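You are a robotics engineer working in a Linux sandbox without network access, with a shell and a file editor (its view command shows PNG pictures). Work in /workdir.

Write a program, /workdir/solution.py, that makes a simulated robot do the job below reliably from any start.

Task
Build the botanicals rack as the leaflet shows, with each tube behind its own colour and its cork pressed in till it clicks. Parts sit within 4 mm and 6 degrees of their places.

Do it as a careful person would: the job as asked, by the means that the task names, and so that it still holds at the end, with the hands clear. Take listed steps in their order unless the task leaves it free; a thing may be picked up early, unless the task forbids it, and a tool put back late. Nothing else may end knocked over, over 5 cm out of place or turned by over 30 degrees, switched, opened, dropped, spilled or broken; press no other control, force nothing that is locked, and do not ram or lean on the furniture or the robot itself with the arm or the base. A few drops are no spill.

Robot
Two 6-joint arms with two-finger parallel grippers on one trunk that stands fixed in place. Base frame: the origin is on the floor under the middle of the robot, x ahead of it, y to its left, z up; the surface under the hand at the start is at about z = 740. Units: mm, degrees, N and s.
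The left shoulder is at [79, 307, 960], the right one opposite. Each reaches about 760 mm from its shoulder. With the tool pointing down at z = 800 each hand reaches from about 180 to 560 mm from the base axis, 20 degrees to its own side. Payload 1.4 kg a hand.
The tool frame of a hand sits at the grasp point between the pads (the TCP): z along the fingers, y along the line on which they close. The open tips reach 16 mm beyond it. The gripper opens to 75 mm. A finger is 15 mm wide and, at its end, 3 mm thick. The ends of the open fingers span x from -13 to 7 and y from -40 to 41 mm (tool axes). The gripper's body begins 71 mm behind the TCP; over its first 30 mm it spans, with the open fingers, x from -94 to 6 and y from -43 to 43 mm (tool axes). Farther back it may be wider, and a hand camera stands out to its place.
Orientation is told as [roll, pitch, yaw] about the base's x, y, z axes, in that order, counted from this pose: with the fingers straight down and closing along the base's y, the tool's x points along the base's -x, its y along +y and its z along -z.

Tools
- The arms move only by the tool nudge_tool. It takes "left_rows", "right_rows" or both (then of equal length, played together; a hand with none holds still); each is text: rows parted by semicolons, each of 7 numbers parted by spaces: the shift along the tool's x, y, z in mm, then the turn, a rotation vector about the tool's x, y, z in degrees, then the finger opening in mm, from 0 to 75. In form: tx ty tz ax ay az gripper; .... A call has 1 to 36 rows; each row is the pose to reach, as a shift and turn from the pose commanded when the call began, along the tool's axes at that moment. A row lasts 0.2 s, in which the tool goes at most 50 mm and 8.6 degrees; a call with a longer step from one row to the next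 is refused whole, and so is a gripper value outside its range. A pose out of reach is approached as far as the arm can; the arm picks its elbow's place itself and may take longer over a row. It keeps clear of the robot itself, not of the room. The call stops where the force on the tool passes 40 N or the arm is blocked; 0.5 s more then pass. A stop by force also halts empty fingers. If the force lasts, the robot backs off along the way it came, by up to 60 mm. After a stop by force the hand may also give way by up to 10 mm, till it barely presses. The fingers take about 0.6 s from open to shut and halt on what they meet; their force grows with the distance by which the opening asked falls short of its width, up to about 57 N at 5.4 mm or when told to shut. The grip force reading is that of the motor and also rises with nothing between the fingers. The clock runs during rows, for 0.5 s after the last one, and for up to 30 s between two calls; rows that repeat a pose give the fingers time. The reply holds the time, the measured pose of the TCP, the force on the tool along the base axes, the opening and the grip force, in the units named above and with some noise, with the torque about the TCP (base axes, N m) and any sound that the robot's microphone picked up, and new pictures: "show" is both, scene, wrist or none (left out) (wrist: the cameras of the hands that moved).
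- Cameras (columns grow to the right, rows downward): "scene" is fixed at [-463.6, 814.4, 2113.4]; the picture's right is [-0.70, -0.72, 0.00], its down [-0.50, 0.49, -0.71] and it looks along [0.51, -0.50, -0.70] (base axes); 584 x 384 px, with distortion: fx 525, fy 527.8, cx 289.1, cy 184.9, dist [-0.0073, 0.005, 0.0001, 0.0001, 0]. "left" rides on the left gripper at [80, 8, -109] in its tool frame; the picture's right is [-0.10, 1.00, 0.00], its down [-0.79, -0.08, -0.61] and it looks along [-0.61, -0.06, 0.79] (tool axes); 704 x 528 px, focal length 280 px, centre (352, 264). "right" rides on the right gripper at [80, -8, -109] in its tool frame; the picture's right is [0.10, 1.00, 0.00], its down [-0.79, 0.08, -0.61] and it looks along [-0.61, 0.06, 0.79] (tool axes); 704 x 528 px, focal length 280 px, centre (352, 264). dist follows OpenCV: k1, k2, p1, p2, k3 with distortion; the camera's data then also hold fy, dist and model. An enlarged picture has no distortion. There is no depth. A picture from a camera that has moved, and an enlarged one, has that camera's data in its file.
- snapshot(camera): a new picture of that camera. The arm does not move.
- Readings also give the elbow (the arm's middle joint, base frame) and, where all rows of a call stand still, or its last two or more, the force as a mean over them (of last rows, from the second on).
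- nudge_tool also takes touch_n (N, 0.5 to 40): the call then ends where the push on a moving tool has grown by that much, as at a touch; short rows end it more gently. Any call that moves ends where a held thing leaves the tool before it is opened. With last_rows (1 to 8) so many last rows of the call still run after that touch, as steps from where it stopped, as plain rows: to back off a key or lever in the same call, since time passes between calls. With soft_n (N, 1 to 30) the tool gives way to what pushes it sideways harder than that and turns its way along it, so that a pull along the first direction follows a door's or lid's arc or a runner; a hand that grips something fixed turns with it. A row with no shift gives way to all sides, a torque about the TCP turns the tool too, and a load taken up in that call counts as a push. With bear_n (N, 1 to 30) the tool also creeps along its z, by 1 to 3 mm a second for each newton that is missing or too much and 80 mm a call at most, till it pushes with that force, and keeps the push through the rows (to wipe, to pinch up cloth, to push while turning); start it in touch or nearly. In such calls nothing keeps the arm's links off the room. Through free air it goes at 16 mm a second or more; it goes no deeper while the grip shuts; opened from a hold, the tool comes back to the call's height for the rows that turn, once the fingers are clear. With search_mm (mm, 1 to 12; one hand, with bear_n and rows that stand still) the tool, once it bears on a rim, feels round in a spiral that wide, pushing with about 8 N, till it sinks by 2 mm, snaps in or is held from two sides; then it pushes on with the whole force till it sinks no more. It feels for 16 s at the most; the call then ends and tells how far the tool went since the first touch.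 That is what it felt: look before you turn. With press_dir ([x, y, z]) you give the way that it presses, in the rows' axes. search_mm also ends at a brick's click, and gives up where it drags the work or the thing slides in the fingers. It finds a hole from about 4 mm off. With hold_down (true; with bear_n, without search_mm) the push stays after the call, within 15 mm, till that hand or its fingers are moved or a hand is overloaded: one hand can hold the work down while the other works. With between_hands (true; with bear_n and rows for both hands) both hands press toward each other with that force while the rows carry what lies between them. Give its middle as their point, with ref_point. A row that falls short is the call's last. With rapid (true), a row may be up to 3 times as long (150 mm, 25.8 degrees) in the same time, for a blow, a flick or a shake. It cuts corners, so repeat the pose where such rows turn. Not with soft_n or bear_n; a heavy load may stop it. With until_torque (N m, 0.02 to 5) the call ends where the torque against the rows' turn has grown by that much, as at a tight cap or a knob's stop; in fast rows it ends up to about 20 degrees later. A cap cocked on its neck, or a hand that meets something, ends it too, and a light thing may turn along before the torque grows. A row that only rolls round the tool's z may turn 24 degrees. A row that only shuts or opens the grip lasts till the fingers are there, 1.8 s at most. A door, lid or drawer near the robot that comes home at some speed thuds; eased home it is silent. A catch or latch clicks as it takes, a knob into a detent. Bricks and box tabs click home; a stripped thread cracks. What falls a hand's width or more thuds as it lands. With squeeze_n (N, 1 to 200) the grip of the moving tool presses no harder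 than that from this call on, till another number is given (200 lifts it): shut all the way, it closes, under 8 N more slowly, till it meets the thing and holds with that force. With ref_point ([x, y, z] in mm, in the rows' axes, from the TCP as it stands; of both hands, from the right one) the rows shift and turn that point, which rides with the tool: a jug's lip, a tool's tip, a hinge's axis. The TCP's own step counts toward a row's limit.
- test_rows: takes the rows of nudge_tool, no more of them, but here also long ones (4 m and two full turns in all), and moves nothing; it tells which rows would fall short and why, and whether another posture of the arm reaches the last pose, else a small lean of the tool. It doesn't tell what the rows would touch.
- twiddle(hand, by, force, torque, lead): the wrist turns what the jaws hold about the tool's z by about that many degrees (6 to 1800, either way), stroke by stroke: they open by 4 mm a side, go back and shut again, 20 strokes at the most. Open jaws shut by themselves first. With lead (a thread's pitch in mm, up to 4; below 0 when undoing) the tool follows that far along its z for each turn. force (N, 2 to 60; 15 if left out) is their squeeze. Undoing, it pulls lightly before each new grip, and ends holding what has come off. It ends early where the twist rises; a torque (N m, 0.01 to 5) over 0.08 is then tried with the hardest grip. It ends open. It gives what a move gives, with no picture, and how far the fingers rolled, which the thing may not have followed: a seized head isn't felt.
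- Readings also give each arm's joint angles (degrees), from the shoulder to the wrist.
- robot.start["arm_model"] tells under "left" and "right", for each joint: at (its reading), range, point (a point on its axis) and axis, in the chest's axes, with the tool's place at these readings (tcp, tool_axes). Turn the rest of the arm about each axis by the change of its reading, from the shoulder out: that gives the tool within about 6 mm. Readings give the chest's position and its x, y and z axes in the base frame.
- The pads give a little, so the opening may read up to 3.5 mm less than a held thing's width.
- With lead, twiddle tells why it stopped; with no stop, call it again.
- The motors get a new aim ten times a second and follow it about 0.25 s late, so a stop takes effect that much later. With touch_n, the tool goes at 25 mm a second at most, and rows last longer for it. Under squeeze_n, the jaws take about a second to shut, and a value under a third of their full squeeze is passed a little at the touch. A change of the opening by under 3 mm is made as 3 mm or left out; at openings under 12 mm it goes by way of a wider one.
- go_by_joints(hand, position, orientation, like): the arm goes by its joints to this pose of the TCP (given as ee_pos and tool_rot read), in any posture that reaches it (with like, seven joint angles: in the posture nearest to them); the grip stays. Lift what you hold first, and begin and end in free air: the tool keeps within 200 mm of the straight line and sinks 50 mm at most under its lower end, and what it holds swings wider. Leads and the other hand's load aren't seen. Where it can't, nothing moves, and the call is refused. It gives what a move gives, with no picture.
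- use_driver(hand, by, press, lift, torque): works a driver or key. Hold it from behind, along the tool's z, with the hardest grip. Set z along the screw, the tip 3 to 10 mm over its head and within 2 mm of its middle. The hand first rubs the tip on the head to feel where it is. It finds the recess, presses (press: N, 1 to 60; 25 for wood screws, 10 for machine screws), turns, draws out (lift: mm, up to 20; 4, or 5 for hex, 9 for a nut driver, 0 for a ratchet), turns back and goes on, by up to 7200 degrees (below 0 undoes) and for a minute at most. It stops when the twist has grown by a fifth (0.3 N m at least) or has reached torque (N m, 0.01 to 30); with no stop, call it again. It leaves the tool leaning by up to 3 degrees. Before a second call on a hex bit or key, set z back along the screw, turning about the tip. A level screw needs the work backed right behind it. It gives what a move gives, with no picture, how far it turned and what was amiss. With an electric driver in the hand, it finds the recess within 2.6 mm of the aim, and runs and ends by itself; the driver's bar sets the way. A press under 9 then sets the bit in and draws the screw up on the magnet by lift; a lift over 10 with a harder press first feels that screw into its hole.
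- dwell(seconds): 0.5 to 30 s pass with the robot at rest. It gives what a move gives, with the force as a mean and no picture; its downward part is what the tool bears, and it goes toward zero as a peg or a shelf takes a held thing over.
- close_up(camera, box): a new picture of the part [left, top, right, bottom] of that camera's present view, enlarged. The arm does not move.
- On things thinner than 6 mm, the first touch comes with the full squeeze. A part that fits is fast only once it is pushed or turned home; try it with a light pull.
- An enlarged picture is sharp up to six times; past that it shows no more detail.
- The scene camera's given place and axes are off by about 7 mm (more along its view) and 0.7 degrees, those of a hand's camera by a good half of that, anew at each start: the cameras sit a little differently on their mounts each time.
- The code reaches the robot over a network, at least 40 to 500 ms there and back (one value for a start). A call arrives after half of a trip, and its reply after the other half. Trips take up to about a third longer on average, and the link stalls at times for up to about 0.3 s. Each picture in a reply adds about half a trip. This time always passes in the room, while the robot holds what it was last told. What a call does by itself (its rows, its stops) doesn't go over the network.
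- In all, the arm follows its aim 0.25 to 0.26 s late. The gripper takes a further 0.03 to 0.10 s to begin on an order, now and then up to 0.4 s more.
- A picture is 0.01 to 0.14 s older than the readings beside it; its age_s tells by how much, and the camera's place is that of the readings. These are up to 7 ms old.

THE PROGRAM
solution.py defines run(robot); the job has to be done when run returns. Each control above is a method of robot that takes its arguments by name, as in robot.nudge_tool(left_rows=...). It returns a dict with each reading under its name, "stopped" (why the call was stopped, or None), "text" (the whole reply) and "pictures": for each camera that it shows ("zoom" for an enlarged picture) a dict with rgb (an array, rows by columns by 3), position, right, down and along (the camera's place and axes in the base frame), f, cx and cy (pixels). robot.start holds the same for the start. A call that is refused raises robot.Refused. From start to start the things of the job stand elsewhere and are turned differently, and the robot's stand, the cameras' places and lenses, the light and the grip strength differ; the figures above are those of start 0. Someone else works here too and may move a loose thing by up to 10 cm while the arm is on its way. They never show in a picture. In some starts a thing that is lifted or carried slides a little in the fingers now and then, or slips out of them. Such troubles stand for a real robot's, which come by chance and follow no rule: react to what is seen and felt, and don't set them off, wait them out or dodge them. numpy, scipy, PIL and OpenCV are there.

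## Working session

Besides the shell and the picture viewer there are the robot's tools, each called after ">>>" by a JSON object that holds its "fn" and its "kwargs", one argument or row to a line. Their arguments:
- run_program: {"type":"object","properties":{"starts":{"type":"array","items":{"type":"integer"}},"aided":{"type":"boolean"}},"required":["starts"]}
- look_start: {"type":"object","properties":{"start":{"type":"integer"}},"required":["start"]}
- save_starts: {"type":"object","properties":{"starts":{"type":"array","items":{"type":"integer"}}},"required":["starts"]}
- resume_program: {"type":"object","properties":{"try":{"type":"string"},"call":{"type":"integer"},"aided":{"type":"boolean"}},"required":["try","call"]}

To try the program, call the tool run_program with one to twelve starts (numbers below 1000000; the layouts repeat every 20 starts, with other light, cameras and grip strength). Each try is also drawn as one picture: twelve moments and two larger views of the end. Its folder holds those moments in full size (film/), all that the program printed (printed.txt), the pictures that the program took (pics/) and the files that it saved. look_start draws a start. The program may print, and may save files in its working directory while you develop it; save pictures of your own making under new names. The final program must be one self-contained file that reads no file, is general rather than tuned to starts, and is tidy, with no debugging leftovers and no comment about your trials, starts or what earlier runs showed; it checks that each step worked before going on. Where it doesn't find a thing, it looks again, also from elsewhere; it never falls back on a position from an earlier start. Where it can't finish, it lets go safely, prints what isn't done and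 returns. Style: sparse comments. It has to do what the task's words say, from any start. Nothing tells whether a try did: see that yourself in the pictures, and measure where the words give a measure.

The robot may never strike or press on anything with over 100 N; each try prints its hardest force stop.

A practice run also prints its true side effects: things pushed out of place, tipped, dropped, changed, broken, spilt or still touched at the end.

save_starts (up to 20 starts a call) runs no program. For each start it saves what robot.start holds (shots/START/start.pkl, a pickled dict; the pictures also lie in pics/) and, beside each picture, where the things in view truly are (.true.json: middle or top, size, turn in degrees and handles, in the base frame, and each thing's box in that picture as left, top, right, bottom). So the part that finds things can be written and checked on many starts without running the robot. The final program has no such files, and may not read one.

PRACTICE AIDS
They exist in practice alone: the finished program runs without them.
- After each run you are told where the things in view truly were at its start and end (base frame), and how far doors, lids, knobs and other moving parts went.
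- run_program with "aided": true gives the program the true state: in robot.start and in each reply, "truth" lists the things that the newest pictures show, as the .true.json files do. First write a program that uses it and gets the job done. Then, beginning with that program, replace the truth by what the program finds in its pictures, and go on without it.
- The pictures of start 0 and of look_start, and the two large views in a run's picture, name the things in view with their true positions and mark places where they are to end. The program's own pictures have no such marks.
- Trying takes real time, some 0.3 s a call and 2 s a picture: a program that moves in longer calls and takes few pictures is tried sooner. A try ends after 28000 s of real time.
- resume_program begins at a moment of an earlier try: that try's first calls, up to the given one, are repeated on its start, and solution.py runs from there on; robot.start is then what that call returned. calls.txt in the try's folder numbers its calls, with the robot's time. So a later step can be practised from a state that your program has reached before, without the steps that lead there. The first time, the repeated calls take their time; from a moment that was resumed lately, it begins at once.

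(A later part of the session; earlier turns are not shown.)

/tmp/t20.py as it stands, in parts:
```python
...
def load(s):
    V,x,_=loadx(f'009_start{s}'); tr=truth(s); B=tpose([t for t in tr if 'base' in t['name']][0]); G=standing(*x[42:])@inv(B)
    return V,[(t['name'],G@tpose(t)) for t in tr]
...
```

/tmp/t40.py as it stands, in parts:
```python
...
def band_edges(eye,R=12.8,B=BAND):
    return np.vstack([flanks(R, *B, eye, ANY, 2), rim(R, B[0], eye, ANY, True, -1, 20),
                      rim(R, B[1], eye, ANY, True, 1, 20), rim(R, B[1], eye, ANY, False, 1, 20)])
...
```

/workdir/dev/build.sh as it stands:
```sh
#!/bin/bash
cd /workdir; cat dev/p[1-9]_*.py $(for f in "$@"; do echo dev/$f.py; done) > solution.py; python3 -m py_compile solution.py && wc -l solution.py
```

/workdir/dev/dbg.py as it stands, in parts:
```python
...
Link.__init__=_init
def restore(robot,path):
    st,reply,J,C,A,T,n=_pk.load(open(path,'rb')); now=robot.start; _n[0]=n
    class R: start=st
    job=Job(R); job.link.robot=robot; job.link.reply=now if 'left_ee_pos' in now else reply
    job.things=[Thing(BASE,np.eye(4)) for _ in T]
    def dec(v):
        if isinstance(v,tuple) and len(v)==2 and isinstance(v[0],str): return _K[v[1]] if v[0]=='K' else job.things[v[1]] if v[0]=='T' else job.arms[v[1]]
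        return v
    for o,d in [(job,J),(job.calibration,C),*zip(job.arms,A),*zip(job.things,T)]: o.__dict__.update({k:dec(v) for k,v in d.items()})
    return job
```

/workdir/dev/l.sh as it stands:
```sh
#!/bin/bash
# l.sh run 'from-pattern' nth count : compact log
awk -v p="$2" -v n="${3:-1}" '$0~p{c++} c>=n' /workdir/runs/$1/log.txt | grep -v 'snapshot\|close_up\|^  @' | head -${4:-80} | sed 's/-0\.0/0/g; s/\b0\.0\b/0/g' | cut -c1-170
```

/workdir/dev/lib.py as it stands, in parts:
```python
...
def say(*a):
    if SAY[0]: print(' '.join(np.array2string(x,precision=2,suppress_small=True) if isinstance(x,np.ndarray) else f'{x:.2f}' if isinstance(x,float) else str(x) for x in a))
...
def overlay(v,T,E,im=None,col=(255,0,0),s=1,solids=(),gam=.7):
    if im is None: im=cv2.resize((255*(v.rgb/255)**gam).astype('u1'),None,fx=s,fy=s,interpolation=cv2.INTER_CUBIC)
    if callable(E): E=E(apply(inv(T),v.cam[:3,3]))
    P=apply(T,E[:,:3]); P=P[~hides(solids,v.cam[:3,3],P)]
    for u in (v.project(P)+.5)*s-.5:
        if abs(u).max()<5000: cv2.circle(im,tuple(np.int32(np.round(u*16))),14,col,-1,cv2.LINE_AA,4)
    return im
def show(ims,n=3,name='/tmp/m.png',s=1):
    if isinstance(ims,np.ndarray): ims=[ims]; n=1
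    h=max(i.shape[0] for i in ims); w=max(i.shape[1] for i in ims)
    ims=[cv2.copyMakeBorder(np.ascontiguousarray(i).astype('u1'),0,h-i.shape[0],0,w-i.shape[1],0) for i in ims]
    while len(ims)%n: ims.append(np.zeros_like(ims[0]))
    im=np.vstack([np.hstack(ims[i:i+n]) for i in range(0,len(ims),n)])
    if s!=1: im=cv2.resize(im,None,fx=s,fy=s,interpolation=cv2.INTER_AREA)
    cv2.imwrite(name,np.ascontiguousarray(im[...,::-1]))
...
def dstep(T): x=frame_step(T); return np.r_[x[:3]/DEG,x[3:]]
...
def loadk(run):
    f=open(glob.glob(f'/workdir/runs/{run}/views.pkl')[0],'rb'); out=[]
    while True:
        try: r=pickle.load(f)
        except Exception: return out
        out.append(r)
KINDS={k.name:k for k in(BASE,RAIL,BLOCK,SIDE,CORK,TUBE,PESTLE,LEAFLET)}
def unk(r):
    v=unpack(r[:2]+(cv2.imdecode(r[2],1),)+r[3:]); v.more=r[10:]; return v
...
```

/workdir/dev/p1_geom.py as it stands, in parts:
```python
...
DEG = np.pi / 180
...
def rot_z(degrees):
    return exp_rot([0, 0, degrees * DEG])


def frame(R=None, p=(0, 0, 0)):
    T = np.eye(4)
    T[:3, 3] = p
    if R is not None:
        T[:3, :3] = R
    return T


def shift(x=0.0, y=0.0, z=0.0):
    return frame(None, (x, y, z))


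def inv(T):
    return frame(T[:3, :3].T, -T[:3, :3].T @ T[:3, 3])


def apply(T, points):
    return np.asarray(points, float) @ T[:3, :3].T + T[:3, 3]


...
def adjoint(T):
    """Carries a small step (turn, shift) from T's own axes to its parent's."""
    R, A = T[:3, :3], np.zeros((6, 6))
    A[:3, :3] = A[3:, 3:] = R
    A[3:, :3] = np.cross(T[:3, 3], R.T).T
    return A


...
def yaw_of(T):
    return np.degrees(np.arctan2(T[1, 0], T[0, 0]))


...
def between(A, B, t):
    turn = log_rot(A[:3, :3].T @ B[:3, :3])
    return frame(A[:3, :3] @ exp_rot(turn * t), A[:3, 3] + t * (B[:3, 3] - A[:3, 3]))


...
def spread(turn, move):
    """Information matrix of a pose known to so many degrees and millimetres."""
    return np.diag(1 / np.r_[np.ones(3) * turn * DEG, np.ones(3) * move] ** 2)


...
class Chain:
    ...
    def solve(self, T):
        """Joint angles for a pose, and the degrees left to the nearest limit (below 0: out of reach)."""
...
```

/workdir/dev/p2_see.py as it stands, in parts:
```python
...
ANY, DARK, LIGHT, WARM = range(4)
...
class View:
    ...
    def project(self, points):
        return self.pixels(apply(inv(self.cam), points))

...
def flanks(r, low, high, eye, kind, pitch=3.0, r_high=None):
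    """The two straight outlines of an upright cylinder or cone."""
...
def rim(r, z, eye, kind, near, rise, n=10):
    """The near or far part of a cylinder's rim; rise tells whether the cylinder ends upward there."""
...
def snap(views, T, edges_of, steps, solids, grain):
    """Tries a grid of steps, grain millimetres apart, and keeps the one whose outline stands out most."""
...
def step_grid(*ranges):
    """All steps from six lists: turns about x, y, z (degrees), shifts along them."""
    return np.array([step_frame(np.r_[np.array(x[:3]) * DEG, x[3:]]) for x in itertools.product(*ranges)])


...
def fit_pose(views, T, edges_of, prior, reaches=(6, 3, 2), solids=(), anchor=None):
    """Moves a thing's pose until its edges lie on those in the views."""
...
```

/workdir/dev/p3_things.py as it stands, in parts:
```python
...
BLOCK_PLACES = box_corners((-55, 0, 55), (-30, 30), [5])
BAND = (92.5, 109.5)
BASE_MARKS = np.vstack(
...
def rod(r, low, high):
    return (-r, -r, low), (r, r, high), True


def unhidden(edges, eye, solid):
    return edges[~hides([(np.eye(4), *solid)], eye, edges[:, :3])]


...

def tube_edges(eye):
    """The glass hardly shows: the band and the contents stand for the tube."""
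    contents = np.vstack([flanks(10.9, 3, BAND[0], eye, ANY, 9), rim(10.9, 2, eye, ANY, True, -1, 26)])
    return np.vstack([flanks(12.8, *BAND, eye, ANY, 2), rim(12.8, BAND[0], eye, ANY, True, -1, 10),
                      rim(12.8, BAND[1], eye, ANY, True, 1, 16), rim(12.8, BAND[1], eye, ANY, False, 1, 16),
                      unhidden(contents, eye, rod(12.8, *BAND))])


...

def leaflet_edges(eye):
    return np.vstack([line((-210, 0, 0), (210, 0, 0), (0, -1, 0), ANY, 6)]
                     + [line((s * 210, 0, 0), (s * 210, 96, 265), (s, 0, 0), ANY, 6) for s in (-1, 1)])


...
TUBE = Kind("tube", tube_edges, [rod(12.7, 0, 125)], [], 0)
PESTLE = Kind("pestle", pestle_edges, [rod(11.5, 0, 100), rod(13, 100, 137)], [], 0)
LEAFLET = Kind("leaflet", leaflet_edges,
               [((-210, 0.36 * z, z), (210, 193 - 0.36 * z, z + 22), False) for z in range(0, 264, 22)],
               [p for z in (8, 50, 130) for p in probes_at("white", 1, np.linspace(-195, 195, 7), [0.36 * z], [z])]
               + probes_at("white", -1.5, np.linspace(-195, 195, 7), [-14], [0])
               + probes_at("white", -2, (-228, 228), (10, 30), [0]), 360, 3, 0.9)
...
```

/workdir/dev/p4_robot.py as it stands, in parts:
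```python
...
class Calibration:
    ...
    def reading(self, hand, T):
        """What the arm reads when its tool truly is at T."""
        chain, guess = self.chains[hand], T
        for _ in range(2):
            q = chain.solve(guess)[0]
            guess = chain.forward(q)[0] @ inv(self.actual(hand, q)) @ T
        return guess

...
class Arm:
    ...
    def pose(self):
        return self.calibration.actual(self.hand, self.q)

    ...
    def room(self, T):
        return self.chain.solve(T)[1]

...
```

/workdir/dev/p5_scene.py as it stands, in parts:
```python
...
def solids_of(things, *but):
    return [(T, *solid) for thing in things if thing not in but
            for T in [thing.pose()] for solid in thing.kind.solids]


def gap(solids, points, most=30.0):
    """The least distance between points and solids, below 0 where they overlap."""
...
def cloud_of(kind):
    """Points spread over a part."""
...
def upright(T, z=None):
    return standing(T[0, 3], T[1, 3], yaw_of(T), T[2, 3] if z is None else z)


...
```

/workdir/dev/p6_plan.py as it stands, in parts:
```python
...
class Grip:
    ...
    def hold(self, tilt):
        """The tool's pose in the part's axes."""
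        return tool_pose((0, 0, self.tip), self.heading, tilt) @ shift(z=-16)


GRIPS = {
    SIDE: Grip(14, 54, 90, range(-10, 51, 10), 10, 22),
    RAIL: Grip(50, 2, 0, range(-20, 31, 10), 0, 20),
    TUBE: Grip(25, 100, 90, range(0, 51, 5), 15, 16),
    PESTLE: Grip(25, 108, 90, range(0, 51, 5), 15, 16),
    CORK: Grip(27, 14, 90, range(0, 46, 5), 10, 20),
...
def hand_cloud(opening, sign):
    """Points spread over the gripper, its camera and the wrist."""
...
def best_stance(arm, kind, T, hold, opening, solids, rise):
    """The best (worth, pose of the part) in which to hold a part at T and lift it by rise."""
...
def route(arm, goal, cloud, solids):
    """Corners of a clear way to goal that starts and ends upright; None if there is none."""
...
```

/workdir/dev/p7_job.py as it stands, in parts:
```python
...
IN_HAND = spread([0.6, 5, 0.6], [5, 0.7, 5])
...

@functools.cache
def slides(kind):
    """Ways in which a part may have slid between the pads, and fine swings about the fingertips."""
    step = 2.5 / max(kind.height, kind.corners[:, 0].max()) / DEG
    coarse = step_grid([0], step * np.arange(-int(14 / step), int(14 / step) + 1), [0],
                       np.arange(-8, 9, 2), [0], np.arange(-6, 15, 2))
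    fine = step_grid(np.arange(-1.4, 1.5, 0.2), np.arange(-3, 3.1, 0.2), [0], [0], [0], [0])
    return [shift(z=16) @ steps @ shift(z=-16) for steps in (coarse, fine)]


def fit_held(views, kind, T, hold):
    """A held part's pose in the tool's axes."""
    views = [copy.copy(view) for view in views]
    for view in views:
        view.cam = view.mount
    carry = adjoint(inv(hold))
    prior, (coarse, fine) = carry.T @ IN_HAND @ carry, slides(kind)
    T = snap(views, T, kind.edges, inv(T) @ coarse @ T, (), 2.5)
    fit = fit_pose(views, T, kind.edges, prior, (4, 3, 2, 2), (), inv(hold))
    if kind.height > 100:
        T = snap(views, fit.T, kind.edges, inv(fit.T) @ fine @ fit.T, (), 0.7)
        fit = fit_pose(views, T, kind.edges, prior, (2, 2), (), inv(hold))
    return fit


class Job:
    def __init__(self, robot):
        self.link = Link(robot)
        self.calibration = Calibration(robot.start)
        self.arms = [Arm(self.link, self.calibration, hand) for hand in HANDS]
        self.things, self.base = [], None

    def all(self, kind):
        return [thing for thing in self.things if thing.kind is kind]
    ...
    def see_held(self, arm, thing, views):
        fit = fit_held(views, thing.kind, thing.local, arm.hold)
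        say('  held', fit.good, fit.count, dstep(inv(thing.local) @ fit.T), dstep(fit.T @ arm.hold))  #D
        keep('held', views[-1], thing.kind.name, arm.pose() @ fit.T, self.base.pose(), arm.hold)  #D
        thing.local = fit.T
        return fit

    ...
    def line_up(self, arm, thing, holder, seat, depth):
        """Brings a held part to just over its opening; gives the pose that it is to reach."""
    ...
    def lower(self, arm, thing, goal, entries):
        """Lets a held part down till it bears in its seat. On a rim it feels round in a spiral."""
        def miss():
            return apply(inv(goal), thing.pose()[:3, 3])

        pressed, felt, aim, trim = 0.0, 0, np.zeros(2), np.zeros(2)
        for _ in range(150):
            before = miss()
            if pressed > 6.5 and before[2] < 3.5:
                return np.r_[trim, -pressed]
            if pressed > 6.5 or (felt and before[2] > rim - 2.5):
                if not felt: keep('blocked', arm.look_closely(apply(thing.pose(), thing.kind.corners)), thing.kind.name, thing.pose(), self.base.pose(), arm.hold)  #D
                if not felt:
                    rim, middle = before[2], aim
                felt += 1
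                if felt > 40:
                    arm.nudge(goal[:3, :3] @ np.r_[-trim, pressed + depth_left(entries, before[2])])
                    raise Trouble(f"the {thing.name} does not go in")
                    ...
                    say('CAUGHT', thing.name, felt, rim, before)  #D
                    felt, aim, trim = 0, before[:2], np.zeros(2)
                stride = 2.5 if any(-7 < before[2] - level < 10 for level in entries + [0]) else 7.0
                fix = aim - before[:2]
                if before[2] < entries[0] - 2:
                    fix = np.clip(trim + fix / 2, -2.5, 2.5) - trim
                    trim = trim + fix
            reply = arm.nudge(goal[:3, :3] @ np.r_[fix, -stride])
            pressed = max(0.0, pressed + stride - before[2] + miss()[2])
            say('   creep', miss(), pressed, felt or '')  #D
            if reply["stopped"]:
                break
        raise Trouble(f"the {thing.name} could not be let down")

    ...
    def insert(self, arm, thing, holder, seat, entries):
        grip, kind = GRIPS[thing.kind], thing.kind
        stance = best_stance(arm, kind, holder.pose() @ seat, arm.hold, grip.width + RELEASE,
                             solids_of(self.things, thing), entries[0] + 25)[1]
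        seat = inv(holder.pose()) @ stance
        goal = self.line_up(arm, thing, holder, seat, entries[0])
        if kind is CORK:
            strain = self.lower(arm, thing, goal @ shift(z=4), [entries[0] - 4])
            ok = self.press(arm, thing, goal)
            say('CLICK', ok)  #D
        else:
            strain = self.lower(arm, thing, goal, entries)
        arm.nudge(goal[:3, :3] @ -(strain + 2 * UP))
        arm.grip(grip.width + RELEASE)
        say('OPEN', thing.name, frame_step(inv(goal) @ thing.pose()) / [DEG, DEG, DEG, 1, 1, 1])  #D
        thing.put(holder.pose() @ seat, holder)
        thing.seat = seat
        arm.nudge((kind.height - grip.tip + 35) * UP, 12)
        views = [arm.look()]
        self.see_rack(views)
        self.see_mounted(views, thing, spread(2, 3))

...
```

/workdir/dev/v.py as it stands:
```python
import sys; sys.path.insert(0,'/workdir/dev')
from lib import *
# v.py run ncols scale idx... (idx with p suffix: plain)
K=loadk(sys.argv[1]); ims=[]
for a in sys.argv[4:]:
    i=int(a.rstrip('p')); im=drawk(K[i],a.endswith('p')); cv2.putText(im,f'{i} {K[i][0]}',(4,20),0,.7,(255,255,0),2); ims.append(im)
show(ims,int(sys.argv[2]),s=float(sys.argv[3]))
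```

View /tmp/m.png

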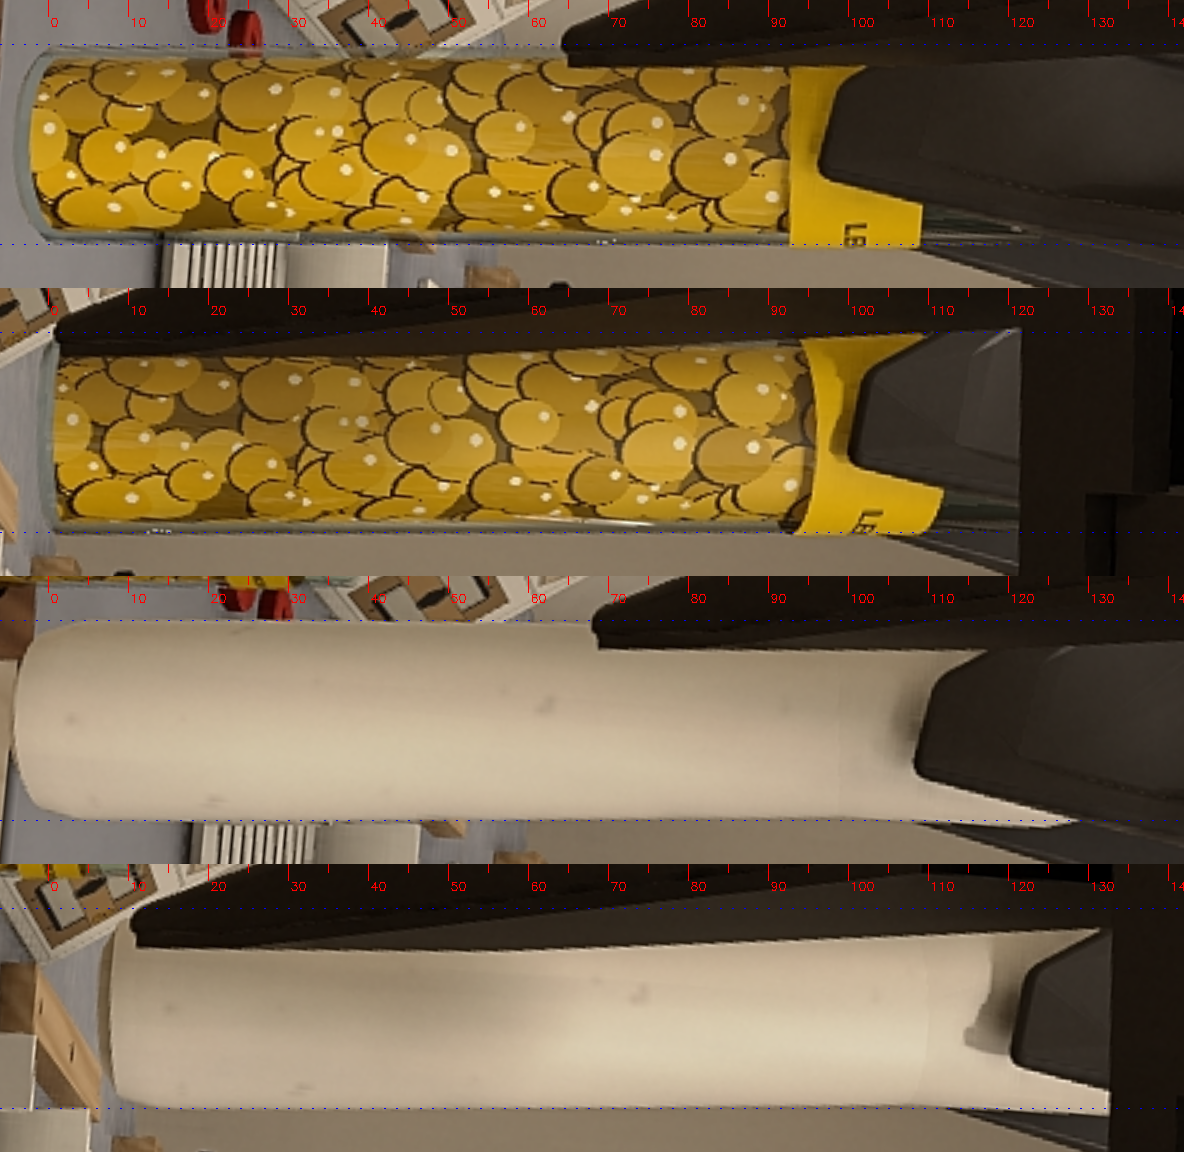

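```bash
cd /workdir; cat > /tmp/t42.py <<'E'
import sys; sys.path.insert(0,'/workdir/dev')
from lib import *
def band(R,B):
    return lambda eye:np.vstack([flanks(R, *B, eye, ANY, 2), rim(R, B[0], eye, ANY, True, -1, 20),rim(R, B[1], eye, ANY, True, 1, 20), rim(R, B[1], eye, ANY, False, 1, 20)])
S=[];H=[]
for run in('011_start1','013_start1','013_start3','014_start3'):
    for r in loadk(run):
        if r[0]=='standz' and r[10]=='tube': S.append(unk(r))
        if run>'012' and r[0] in('held','low','own','own0') and r[10]=='tube': H.append(unk(r))
for R,B in((12.8,(92.5,109.5)),(12.8,(93,109)),(12.7,(93,109)),(12.8,(93.2,108.7))):
    o=[]
    for v in S:
        T=upright(v.more[1]); eye=apply(inv(T),v.cam[:3,3]); T=T@frame(rot_z(np.degrees(np.arctan2(eye[1],eye[0]))))@shift(z=101)
        E=band(R,(B[0]-101,B[1]-101)); f=fit_pose([v],T,E,spread([.5,5,1],5),(3,2,2,2)); o.append(dstep(inv(T)@f.T)[1])
    print(R,B,np.array(o))
    o=[]
    for v in H:
        h=v.more[3]; v.cam=v.mount; T=inv(h); c=adjoint(T)
        f=fit_pose([v],T,band(R,B),c.T@IN_HAND@c,(4,3,2,2),(),T); o.append(dstep(f.T@h)[[1,3,5]])
    print(np.array(o).T)
E
python3 /tmp/t42.py
```

```text
12.8 (92.5, 109.5) [ 0.97  0.7   0.16  0.3   0.17 -0.45 -0.51]
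[[-0.54 -0.52 -0.5  -0.1  -0.04 -0.14  1.25  1.02]
 [-0.81 -0.86 -0.79 -2.02 -1.88 -1.85 -0.08 -0.46]
 [ 0.68  0.73  0.65  2.24  1.97  1.92 -3.51 -2.97]]
12.8 (93, 109) [-0.26  0.02 -0.   -0.08 -0.49 -0.51 -0.72]
[[ 0.61  0.74  0.65  0.99  1.06  0.98  4.26  4.2 ]
 [ 0.7   0.74  0.73 -0.65 -0.49 -0.41 -0.53 -1.28]
 [-2.23 -2.34 -2.29 -0.5  -0.78 -0.89 -3.15 -1.11]]
12.7 (93, 109) [-0.01  0.2   0.09  0.01 -0.37 -0.37 -0.6 ]
[[ 0.44  0.57  0.48  0.84  0.9   0.83  3.5   2.11]
 [ 1.12  1.16  1.15 -0.21 -0.05  0.05 -1.83 -1.28]
 [-2.76 -2.86 -2.81 -1.06 -1.33 -1.48 -1.32 -0.2 ]]
12.8 (93.2, 108.7) [-0.13 -0.49 -0.27 -0.19 -0.63 -0.75 -0.71]
[[ 1.28  1.35  1.27  1.48  1.55  1.5   0.87  0.93]
 [ 1.55  1.52  1.53  0.06  0.15  0.25 -0.56 -1.38]
 [-3.93 -3.92 -3.89 -1.95 -2.14 -2.29 -0.78  0.65]]
```

```bash
cd /workdir; python3 dev/v.py 014_start3 3 0.9 2p 3p 4p 15p 16p 17p
```

```text
(no output)
```

View /tmp/m.png

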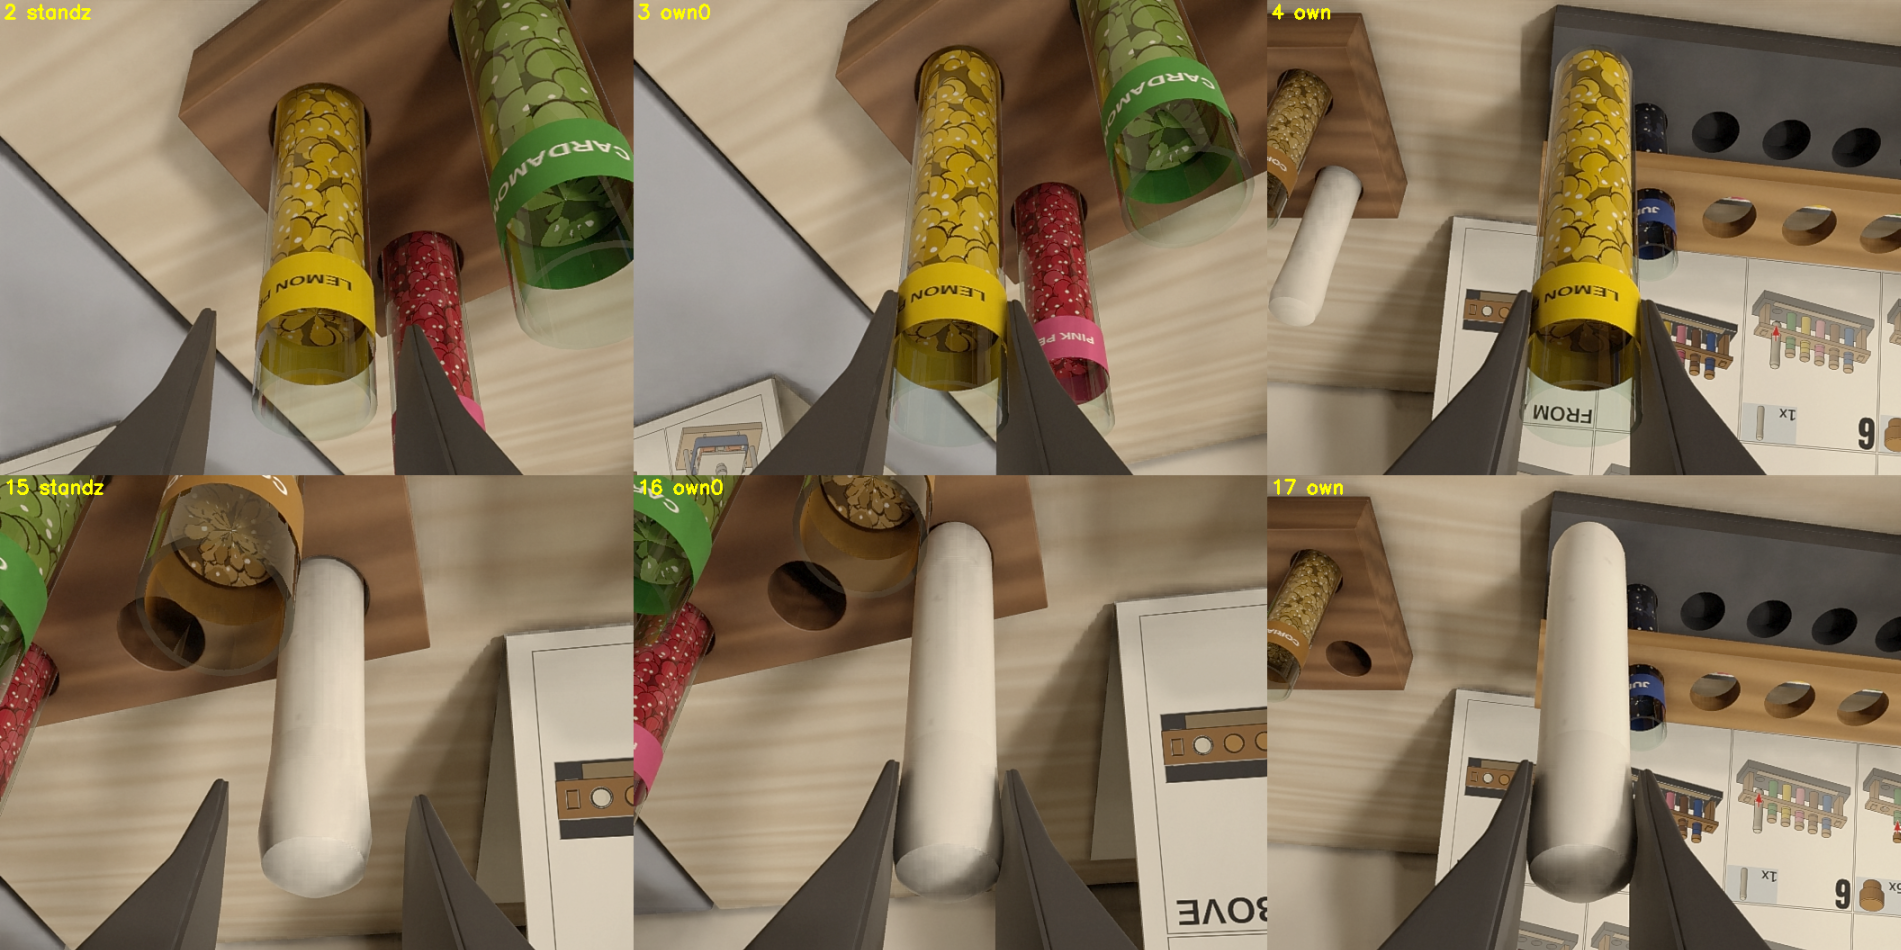

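```bash
cd /workdir; python3 - <<'E'
s=open('dev/p3_things.py').read()
a=s.index('def tube_edges'); b=s.index('def leaflet_edges')
s=s[:a]+'''def band_edges(eye):
    return np.vstack([flanks(12.75, *BAND, eye, ANY, 2), rim(12.75, BAND[0], eye, ANY, True, -1, 18),
                      rim(12.75, BAND[1], eye, LIGHT, True, 1, 22), rim(12.75, BAND[1], eye, ANY, False, 1, 22)])


def tube_edges(eye):
    """The glass hardly shows: the band and the contents stand for the tube."""
    contents = np.vstack([flanks(10.8, 3, BAND[0], eye, ANY, 6), rim(10.8, 1.8, eye, ANY, True, -1, 30)])
    return np.vstack([band_edges(eye), unhidden(contents, eye, rod(12.75, *BAND))])


def pestle_edges(eye):
    return np.vstack([flanks(12.2, 9, 100, eye, ANY, 4), flanks(12.2, 100, 124, eye, ANY, r_high=13),
                      rim(10.8, 0, eye, ANY, True, -1, 22), rim(11, 133, eye, ANY, False, 1, 18)])


'''+s[b:]
s=s.replace('BAND = (92.5, 109.5)','BAND = (93.0, 109.0)').replace('[rod(11.5, 0, 100), rod(13, 100, 137)]','[rod(12.2, 0, 100), rod(13, 100, 137)]')
open('dev/p3_things.py','w').write(s)
s=open('dev/p7_job.py').read()
a=s.index('@functools.cache\ndef slides'); b=s.index('class Job')
s=s[:a]+'''@functools.cache
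def slides(reach):
    """Ways in which a part that reaches so far from the fingertips may have slid between the pads."""
    step = 2 / reach / DEG
    steps = step_grid([0], step * np.arange(-int(14 / step), int(14 / step) + 1), [0],
                      np.arange(-9, 9.1, 1.5), [0], np.arange(-7.5, 15.1, 1.5))
    return shift(z=16) @ steps @ shift(z=-16)


SWINGS = shift(z=16) @ step_grid(np.arange(-1.2, 1.3, 0.2), np.arange(-2, 2.1, 0.2), [0], [0], [0], [0]) @ shift(z=-16)


def fit_held(views, kind, hold):
    """A held part's pose in the tool's axes."""
    views = [copy.copy(view) for view in views]
    for view in views:
        view.cam = view.mount
    T = inv(hold)
    prior = adjoint(T).T @ IN_HAND @ adjoint(T)
    edges, reach = (band_edges, 25) if kind is TUBE else (kind.edges, abs(kind.corners).max())
    fit = fit_pose(views, snap(views, T, edges, hold @ slides(reach) @ T, (), 1.5), edges, prior, (3, 2, 2, 2), (), T)
    say('   first', fit.good, dstep(fit.T @ hold))  #D
    if kind in (TUBE, PESTLE):
        swung = snap(views, fit.T, kind.edges, inv(fit.T) @ SWINGS @ fit.T, (), 0.7)
        fit = fit_pose(views, swung, kind.edges, prior, (2, 2), (), T)
    return fit


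'''+s[b:]
s=s.replace('fit_held(views, thing.kind, thing.local, arm.hold)','fit_held(views, thing.kind, arm.hold)')
open('dev/p7_job.py','w').write(s)
E
grep -h ' 0.0\]  -> ' runs/014_start3/log.txt | awk '{print $(NF)}' | uniq | head; cat > /tmp/t43.py <<'E'
import sys,time; sys.path.insert(0,'/workdir/dev')
from lib import *
ims=[]
for run in sys.argv[1:]:
    for r in loadk(run):
        if r[0] in('held','low','own','own0') and r[10] in('tube','pestle'):
            v=unk(r); h=r[13]; k=KINDS[r[10]]; t=time.time(); f=fit_held([v],k,h); print(v.tag,r[10],'%.2f'%f.good,dstep(f.T@h),(h@f.T)[:3,3],'%.1fs'%(time.time()-t))
            v.cam=v.mount; im=overlay(v,f.T,k.edges); u=v.project(apply(f.T,[[0,0,70]]))[0].astype(int); ims.append(im[:,max(0,u[0]-95):u[0]+95])
show(ims,10,s=1)
E
python3 /tmp/t43.py 013_start3 014_start3
```

```text
23.80
24.80
   first 0.97 [ 0.02  0.43 -0.01  0.87  0.1  -2.42]
held tube 0.90 [ 0.22  0.52 -0.06  1.02  0.11 -2.65] [ 0.34 -2.72  2.26] 0.0s
   first 0.97 [-0.03  0.53  0.    0.9   0.14 -2.49]
held tube 0.91 [ 0.24  0.51 -0.07  1.    0.16 -2.63] [ 0.34 -2.68  2.25] 0.0s
   first 0.98 [ 0.01  0.46 -0.01  0.91  0.12 -2.47]
low tube 0.91 [ 0.19  0.47 -0.06  0.99  0.14 -2.6 ] [ 0.27 -2.59  2.22] 0.0s
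   first 0.93 [ 0.06  0.92 -0.02 -0.41  0.08 -0.81]
held tube 0.92 [ 0.17  1.11 -0.05 -0.21  0.04 -1.16] [ 0.32 -2.34  1.11] 0.0s
   first 0.95 [ 0.04  0.9  -0.02 -0.3   0.11 -0.98]
held tube 0.84 [-0.12  0.23  0.02 -0.44  0.15 -0.58] [-0.4  -0.19  0.66] 0.0s
   first 1.00 [ 0.05  0.85 -0.02 -0.2   0.09 -1.15]
low tube 0.90 [ 0.12  1.05 -0.04 -0.02  0.07 -1.45] [ 0.17 -2.48  1.35] 0.0s
   first 0.93 [-0.2  -0.42  0.04 -2.22  0.21 -0.95]
own0 tube 0.93 [-0.48  0.33  0.12 -1.08  0.17 -2.62] [-1.17 -0.3   2.8 ] 0.0s
   first 0.97 [-0.15 -0.37  0.03 -2.17  0.17 -1.03]
own tube 0.91 [-0.54  0.31  0.14 -1.11  0.14 -2.59] [-1.26 -0.23  2.77] 0.0s
   first 0.80 [ 0.04 -0.03  0.   -2.56 -0.19  1.79]
own0 pestle 0.81 [ 0.12  0.01 -0.03 -2.58 -0.07  1.57] [ 0.35  2.88 -0.85] 0.2s
   first 0.79 [ 0.14 -0.31 -0.03 -1.74 -0.1   0.82]
own pestle 0.80 [ 0.14 -0.32 -0.03 -1.72 -0.1   0.8 ] [ 0.41  2.56 -0.3 ] 0.1s
```

View /tmp/m.png

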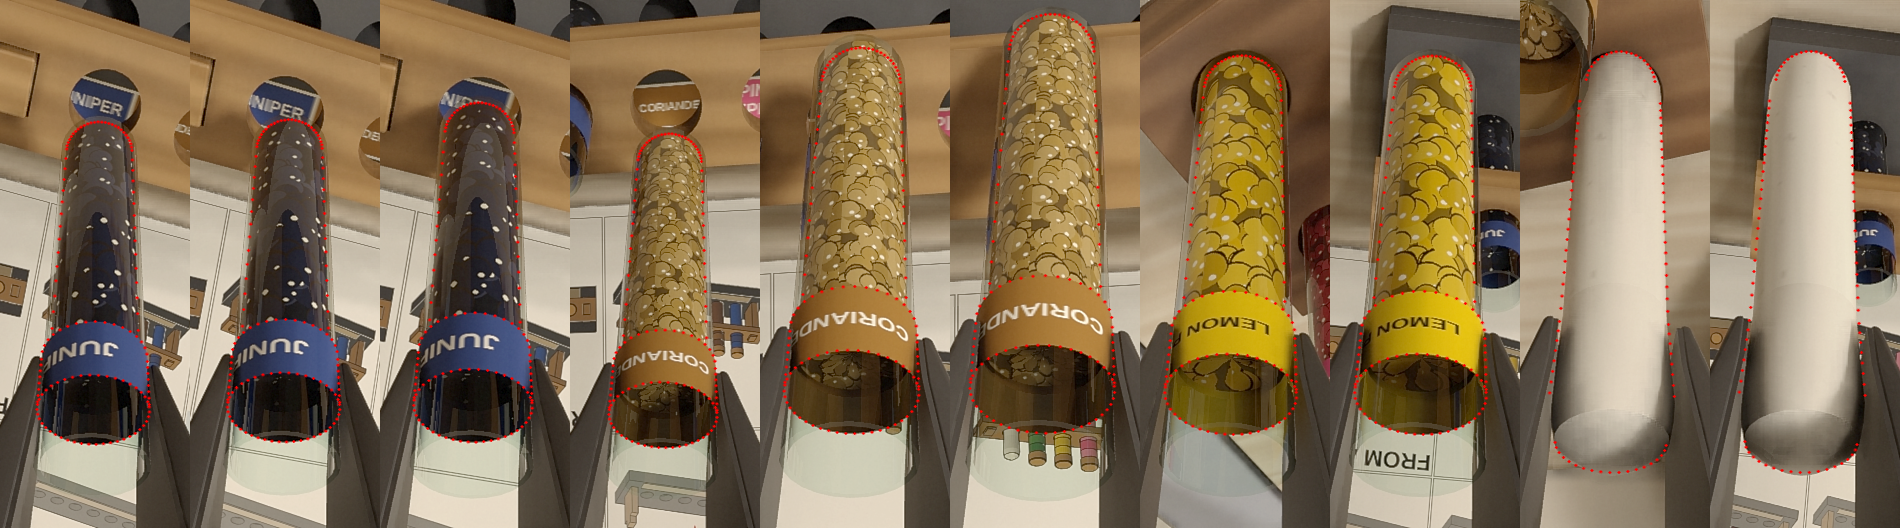

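```bash
cd /workdir; cat >> dev/lib.py <<'E'
def offline(path):
    src=open('/workdir/dev/dbg.py').read(); g=globals(); g.update(_pk=pickle,_n=[0],_K=KINDS)
    exec(src[src.index('def restore'):],g)
    class R: start={}
    return restore(R,path)
def teleport(arm,T):
    arm.reading=arm.calibration.reading(arm.hand,T); arm.q=arm.chain.solve(arm.reading)[0]
E
ls runs/013_start1/*.pkl; cat > /tmp/t44.py <<'E'
import sys,time; sys.path.insert(0,'/workdir/dev')
from lib import *
job=offline(sorted(glob.glob('/workdir/runs/013_start1/ck*.pkl'),key=lambda s:(len(s),s))[-1]); arm=job.arms[1]
t=[t for t in job.things if t.name=='blue'][0]; h=GRIPS[TUBE].hold(25); sol=solids_of(job.things,t)
st=best_stance(arm,TUBE,t.pose(),h,41,sol,60)[1]; go=best_stance(arm,TUBE,job.base.pose()@shift(-105,0,10),h,33,sol,114)[1]
cloud=np.vstack([hand_cloud(24,-1),apply(inv(h),cloud_of(TUBE))])
for T in(shift(z=35)@st@h,shift(z=125)@go@h):
    print(T[:3,3],yaw_of(T)+180,[(l,round(arm.room(shift(z=l)@T)),round(gap(sol,apply(shift(z=l)@T,cloud)))) for l in range(0,200,20)])
E
python3 /tmp/t44.py; python3 -c "
import pickle;s=pickle.load(open('/workdir/shots/1/start.pkl','rb'));print(s['arm_model']['right']['range'])"
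```

```text
runs/013_start1/ck101.pkl
runs/013_start1/ck135.pkl
runs/013_start1/ck27.pkl
runs/013_start1/ck65.pkl
runs/013_start1/views.pkl
[ 442.91 -358.39  894.5 ] 348.1166513492801 [(0, 55, 4), (20, 52, 24), (40, 47, 30), (60, 43, 30), (80, 38, 30), (100, 34, 30), (120, 29, 30), (140, 24, 30), (160, 19, 30), (180, 14, 30)]
[400.31  51.19 990.11] 44.05662852762205 [(0, 23, 30), (20, 17, 30), (40, 9, 30), (60, -4, 30), (80, -11, 30), (100, -18, 30), (120, -25, 30), (140, -32, 30), (160, -40, 30), (180, -48, 30)]
[[-148.0, 173.0], [-88.0, 118.0], [0.0, 0.0], [2.0, 175.0], [-88.0, 88.0], [2.0, 178.0], [-118.0, 118.0]]
```

```bash
cd /workdir; cat >> /tmp/t44.py <<'E'
A=shift(z=35)@st@h; B=shift(z=125)@go@h
teleport(arm,A); print(route(arm,B,cloud,sol))
for la,lb in((140,40),(100,20)):
    print([(round(arm.room(T)),round(gap(sol,apply(T,cloud)))) for s in np.linspace(0,1,12) for T in [between(shift(z=la)@A,shift(z=lb)@B,s)]])
print([(x.name,x.pose()[:3,3].round()) for x in job.things if x.kind in(LEAFLET,TUBE,PESTLE)])
E
python3 /tmp/t44.py | tail -n +3; tail -22 runs/013_start1/log.txt | cut -c1-150
```

```text
[array([[  -0.89,    0.21,    0.41,  442.91],
       [   0.19,    0.98,   -0.09, -358.38],
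       [  -0.42,    0.  ,   -0.91, 1034.5 ],
       [   0.  ,    0.  ,    0.  ,    1.  ]]), array([[ -0.65,  -0.7 ,   0.3 , 400.31],
       [ -0.63,   0.72,   0.3 ,  51.19],
       [ -0.42,   0.  ,  -0.91, 990.11],
       [  0.  ,   0.  ,   0.  ,   1.  ]])]
[(24, 30), (25, 30), (25, 30), (25, 30), (25, 30), (25, 30), (24, 30), (23, 30), (22, 30), (20, 30), (16, 30), (9, 30)]
[(34, 30), (34, -1), (34, 5), (33, 30), (33, 30), (32, 30), (31, 30), (30, 30), (28, 30), (26, 30), (23, 30), (17, 30)]
[('leaflet', array([529.,  43., 740.])), ('pink', array([ 438., -414.,  745.])), ('yellow', array([ 379., -401.,  745.])), ('blue', array([ 450., -360.,  745.])), ('green', array([ 391., -347.,  745.])), ('white', array([ 461., -306.,  745.])), ('brown', array([ 402., -294.,  745.]))]
 #144 r 2 [0.0 0.0 0.0 0.0 0.0 0.0 0.0]  -> [455.4 -362.2 862.1] F [-0.6 0.3 0.5] w 24.10  
 #145 r 6 [-18.0 -0.2 -35.7 0.0 0.0 -0.0 0.0]  -> [453.7 -363.0 893.5] F [0.3 -0.5 -0.5] w 24.10  
TROUBLE no clear way for the hand
Traceback (most recent call last):
  File "solution.py", line 1526, in run
    step(lambda:named(n),lambda:B,shift(HOLES[LABELS.index(n)],0,HOLE_FLOOR),[99-HOLE_FLOOR,24-HOLE_FLOOR])
    ~~~~^^^^^^^^^^^^^^^^^^^^^^^^^^^^^^^^^^^^^^^^^^^^^^^^^^^^^^^^^^^^^^^^^^^^^^^^^^^^^^^^^^^^^^^^^^^^^^^^^^^
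  File "solution.py", line 1514, in step
    ck(job); return job.fit_in(get(),holder(),seat,entries)
                    ~~~~~~~~~~^^^^^^^^^^^^^^^^^^^^^^^^^^^^^
  File "solution.py", line 1455, in fit_in
    self.insert(arm, thing, holder, seat, entries)
    ~~~~~~~~~~~^^^^^^^^^^^^^^^^^^^^^^^^^^^^^^^^^^^
  File "solution.py", line 1431, in insert
    goal = self.line_up(arm, thing, holder, seat, entries[0])
  File "solution.py", line 1354, in line_up
    self.travel(arm, over(36))
    ~~~~~~~~~~~^^^^^^^^^^^^^^^
  File "solution.py", line 1183, in travel
    raise Trouble("no clear way for the hand")
<run_path>.Trouble: no clear way for the hand
```

```bash
cd /workdir; python3 - <<'E'
s=open('dev/p7_job.py').read()
s=s.replace('''entries[0] + 25)[1]
        seat = inv(holder.pose()) @ stance
        goal = self.line_up(arm, thing, holder, seat, entries[0])''','''entries[0] + 40)[1]
        goal = self.line_up(arm, thing, holder, inv(holder.pose()) @ stance, entries[0])''')
s=s.replace('''            if pressed > 6.5 and before[2] < 3.5:
''','''            if pressed > 6.5 and before[2] < (6 if felt > 5 else 2.5):
''')
s=s.replace('''            pressed = max(0.0, pressed + stride - before[2] + miss()[2])
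''','''            sunk = before[2] - miss()[2]
            pressed = max(0.0, (min(pressed, 1.5) if sunk > max(0.6 * stride, 1.5) else pressed) + stride - sunk)
''')
s=s.replace("goal @ shift(z=4), [entries[0] - 4])","goal @ shift(z=2), [entries[0] - 2])")
open('dev/p7_job.py','w').write(s)
E
dev/build.sh dbg x9
```

```text
1538 solution.py
```

>>> {"fn": "run_program", "kwargs": {
  "starts": [1,3]
}}

```text
start 1: the program ran to its end; ended at 187 s after 153 calls; force stops 0; side effects: spice rail is still touched; picture: runs/015_start1/film.png
truly, at the start (base frame, mm): slate rack base middle [406.0, -49.0, 752.0], turned -96.0 degrees; rack side middle [323.0, 171.0, 786.0], turned -79.0 degrees; rack side middle [325.0, 299.0, 786.0], turned -63.0 degrees; holed rail middle [278.0, -20.0, 746.0], turned -92.0 degrees; juniper tube middle [459.0, -361.0, 807.0], turned -102.0 degrees; coriander tube middle [412.0, -295.0, 807.0], turned -102.0 degrees; pink pepper tube middle [448.0, -415.0, 807.0], turned -102.0 degrees; lemon peel tube middle [389.0, -402.0, 807.0], turned -102.0 degrees; cardamom tube middle [401.0, -348.0, 807.0], turned -102.0 degrees; pestle middle [471.0, -307.0, 813.0], turned -102.0 degrees; cork middle [421.0, 175.0, 753.0], turned -99.0 degrees; cork middle [344.0, 225.0, 753.0], turned -81.0 degrees; cork middle [487.0, 331.0, 753.0], turned 104.0 degrees; cork middle [470.0, 166.0, 753.0], turned -98.0 degrees; cork middle [559.0, 265.0, 753.0], turned -75.0 degrees; leaflet middle [633.0, 15.0, 873.0], turned -94.0 degrees
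truly, at the end (base frame, mm): slate rack base middle [406.0, -49.0, 752.0], turned -96.0 degrees; rack side middle [413.0, -191.0, 790.0], turned -96.0 degrees; rack side middle [421.0, 90.0, 796.0], turned -96.0 degrees; holed rail middle [406.0, -47.0, 889.0], turned -96.0 degrees; juniper tube middle [459.0, -361.0, 807.0], turned -102.0 degrees; coriander tube middle [412.0, -295.0, 807.0], turned -102.0 degrees; pink pepper tube middle [448.0, -415.0, 807.0], turned -102.0 degrees; lemon peel tube middle [389.0, -402.0, 807.0], turned -102.0 degrees; cardamom tube middle [401.0, -348.0, 807.0], turned -102.0 degrees; pestle middle [471.0, -307.0, 813.0], turned -102.0 degrees; cork middle [421.0, 175.0, 753.0], turned -99.0 degrees; cork middle [344.0, 225.0, 753.0], turned -81.0 degrees; cork middle [487.0, 331.0, 753.0], turned 104.0 degrees; cork middle [470.0, 166.0, 753.0], turned -98.0 degrees; cork middle [559.0, 265.0, 753.0], turned -75.0 degrees; leaflet middle [633.0, 15.0, 873.0], turned -94.0 degrees
the rack is not where it was
fail

start 3: the program ran to its end; ended at 933 s after 820 calls; force stops 0; side effects: none; picture: runs/015_start3/film.png
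truly, at the start (base frame, mm): slate rack base middle [424.0, -121.0, 752.0], turned 89.0 degrees; rack side middle [235.0, 138.0, 786.0], turned -94.0 degrees; rack side middle [248.0, 189.0, 786.0], turned -95.0 degrees; holed rail middle [273.0, -135.0, 746.0], turned 71.0 degrees; juniper tube middle [479.0, -459.0, 807.0], turned -84.0 degrees; coriander tube middle [414.0, -410.0, 807.0], turned -84.0 degrees; pink pepper tube middle [484.0, -514.0, 807.0], turned -84.0 degrees; lemon peel tube middle [424.0, -520.0, 807.0], turned -84.0 degrees; cardamom tube middle [419.0, -465.0, 807.0], turned -84.0 degrees; pestle middle [473.0, -404.0, 813.0], turned -84.0 degrees; cork middle [301.0, 73.0, 753.0], turned -150.0 degrees; cork middle [358.0, 105.0, 753.0], turned -114.0 degrees; cork middle [322.0, 236.0, 753.0], turned -92.0 degrees; cork middle [531.0, 114.0, 753.0], turned -105.0 degrees; cork middle [425.0, 181.0, 753.0], turned -89.0 degrees; filling block middle [449.0, -462.0, 758.0], turned -84.0 degrees
truly, at the end (base frame, mm): slate rack base middle [425.0, -121.0, 752.0], turned 89.0 degrees; rack side middle [422.0, -261.0, 796.0], turned -92.0 degrees; rack side middle [427.0, 19.0, 796.0], turned -91.0 degrees; holed rail middle [424.0, -121.0, 832.0], turned 89.0 degrees; juniper tube middle [422.0, -226.0, 812.0], turned -32.0 degrees; coriander tube middle [423.0, -184.0, 812.0], turned -80.0 degrees; pink pepper tube middle [424.0, -142.0, 812.0], turned -1.0 degrees; lemon peel tube middle [425.0, -99.0, 826.0], turned -8.0 degrees; cardamom tube middle [426.0, -57.0, 812.0], turned 7.0 degrees; pestle middle [428.0, -15.0, 818.0], turned -82.0 degrees; cork middle [422.0, -226.0, 876.0], turned 160.0 degrees; cork middle [423.0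, -184.0, 876.0], turned -144.0 degrees; cork middle [426.0, -57.0, 876.0], turned -152.0 degrees; cork middle [424.0, -142.0, 877.0], turned -139.0 degrees; cork middle [430.0, -107.0, 889.0], turned -121.0 degrees; filling block middle [447.0, -462.0, 758.0], turned -84.0 degrees
```

```bash
cd /workdir; dev/l.sh 015_start1 'PLAN side' 1 75 | grep -v '^ #' | head -60; echo; grep 'CAUGHT\|OPEN\|PLAN\|TROUB\|CLICK' runs/015_start3/log.txt | sed 's/-0\.0/0/g'
```

```text
PLAN side right 20
travel right [304.0 173.0 877.0]
  stand side 0.91 94 [0.1 -0.1 0 1.0 0.6 -1.0]
  stand side 0.96 94 [-0.2 -0.1 -0.8 0.8 0.9 -0.5]
  standz side 0.94 188 [-0.3 0 -1.3 0.7 0.6 -0.2]
grasp miss [0.4 0.4 0.2 2.7 -2.3 4.0]
travel right [305.0 172.0 868.0] [374.0 -186.0 869.0]
  rack 0.94 408 [0.2 0.1 0.1 -0.3 1.4 0.2]
  rack 0.91 548 [0 0 0 0.2 0 0.1]
  at 36 [-0.3 -0.6 -0.5 1.6 0 49.3]
   first 0.72 [0 -5.9 0.1 -0.1 0.5 2.8]
  held 0.72 60 [5.9 0 -0.1 -0.5 8.1 -1.6] [0 -5.9 0.1 -0.1 0.5 2.8]
  rack 0.94 418 [-0.1 0 -0.1 -0.1 0 -0.4]
  rack 0.94 537 [0 0 0 0.2 -0.1 0.2]
  at 20 [0.6 0.1 -0.1 0.5 0.3 36.8]
   first 0.72 [0.1 -7.5 0.1 1.3 0.5 3.2]
  held 0.72 124 [1.7 -0.1 0 0.1 0.7 -0.6] [0.1 -7.5 0.1 1.3 0.5 3.2]
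  rack 0.94 410 [0 0 0 -0.2 0 -0.2]
  rack 0.93 523 [0 -0.1 0 0.2 -0.1 0.2]
  at 9 [0 0.2 0.2 -0.7 -0.6 22.7]
   creep [-0.2 0.9 20.4] 0.17 
   creep [0.1 2.1 19.2] 1.47 
   creep [1.4 -0.6 15.8] 0.58 
   creep [0.3 0.3 13.3] 0.56 
   creep [-0.6 0.7 11.7] 1.45 
   creep [-0.5 0.3 8.5] 0.75 
   creep [-0.7 -0.3 6.3] 1.04 
   creep [-0.1 -0.7 3.5] 0.74 
   creep [-0.7 0.2 2.1] 1.93 
   creep [-0.5 0.3 1.6] 3.93 
   creep [-0.5 0.3 1.4] 6.23 
   creep [-0.4 0.4 1.3] 8.63 
OPEN side [0.1 0.3 0.3 -0.9 0.1 1.7]
  rack 0.97 465 [0.1 0 0.1 -0.5 -0.7 0.4]
  mounted side 0.60 86 [-0.2 0.6 -0.8 0.2 -0.2 0.3]
CK 67 
PLAN side left 10
travel right [230.0 -400.0 1000.0]
travel left [309.0 300.0 878.0]
  stand side 0.84 144 [0 0.1 -0.2 -0.5 1.8 -0.2]
  stand side 0.86 139 [0.2 -0.1 0.1 -0.7 -1.3 1.8]

PLAN side right 10
CAUGHT side 3 14.63 [1.3 -1.3 9.0]
OPEN side [-0.7 0.2 -0.2 1.4 0 -0.7]
PLAN side left 10
CAUGHT side 23 16.58 [0.1 -3.3 12.5]
OPEN side [1.9 -0.6 0.1 -5.6 -9.1 2.4]
PLAN rail right 0
OPEN rail [-0.2 0.3 -0.1 -0.5 -0.3 -1.5]
PLAN blue right 15
OPEN blue [1.5 0 0.3 -0.5 3.6 2.1]
PLAN brown right 15
OPEN brown [1.5 0.6 -0.1 -2.2 2.6 0.2]
PLAN pink right 15
OPEN pink [1.1 -0.5 -0.4 1.6 3.5 2.1]
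PLAN yellow right 15
OPEN yellow [1.2 -0.4 -0.2 0.8 4.2 0.7]
PLAN green right 20
OPEN green [0.9 -0.5 -0.4 0.2 1.7 -0.4]
PLAN cork right 10
CLICK False
OPEN cork [-2.2 -0.1 -0.1 -0.8 -0.9 -11.3]
PLAN cork right 10
CLICK False
OPEN cork [-1.6 0.4 0 -1.3 -1.8 -14.0]
PLAN cork left 30
CAUGHT cork 3 10.86 [0.9 -5.1 6.8]
CLICK False
OPEN cork [-11.2 -0.5 0.2 0.7 -50.8 -8.9]
PLAN cork left 25
CLICK False
OPEN cork [-7.1 0.0 -0.2 -1.3 -23.8 -2.4]
PLAN cork left 20
CLICK False
OPEN cork [-5.8 0.2 -0.1 -1.8 -16.6 -3.7]
PLAN white right 30
OPEN white [1.7 1.3 0.0 -4.1 2.8 2.6]
```

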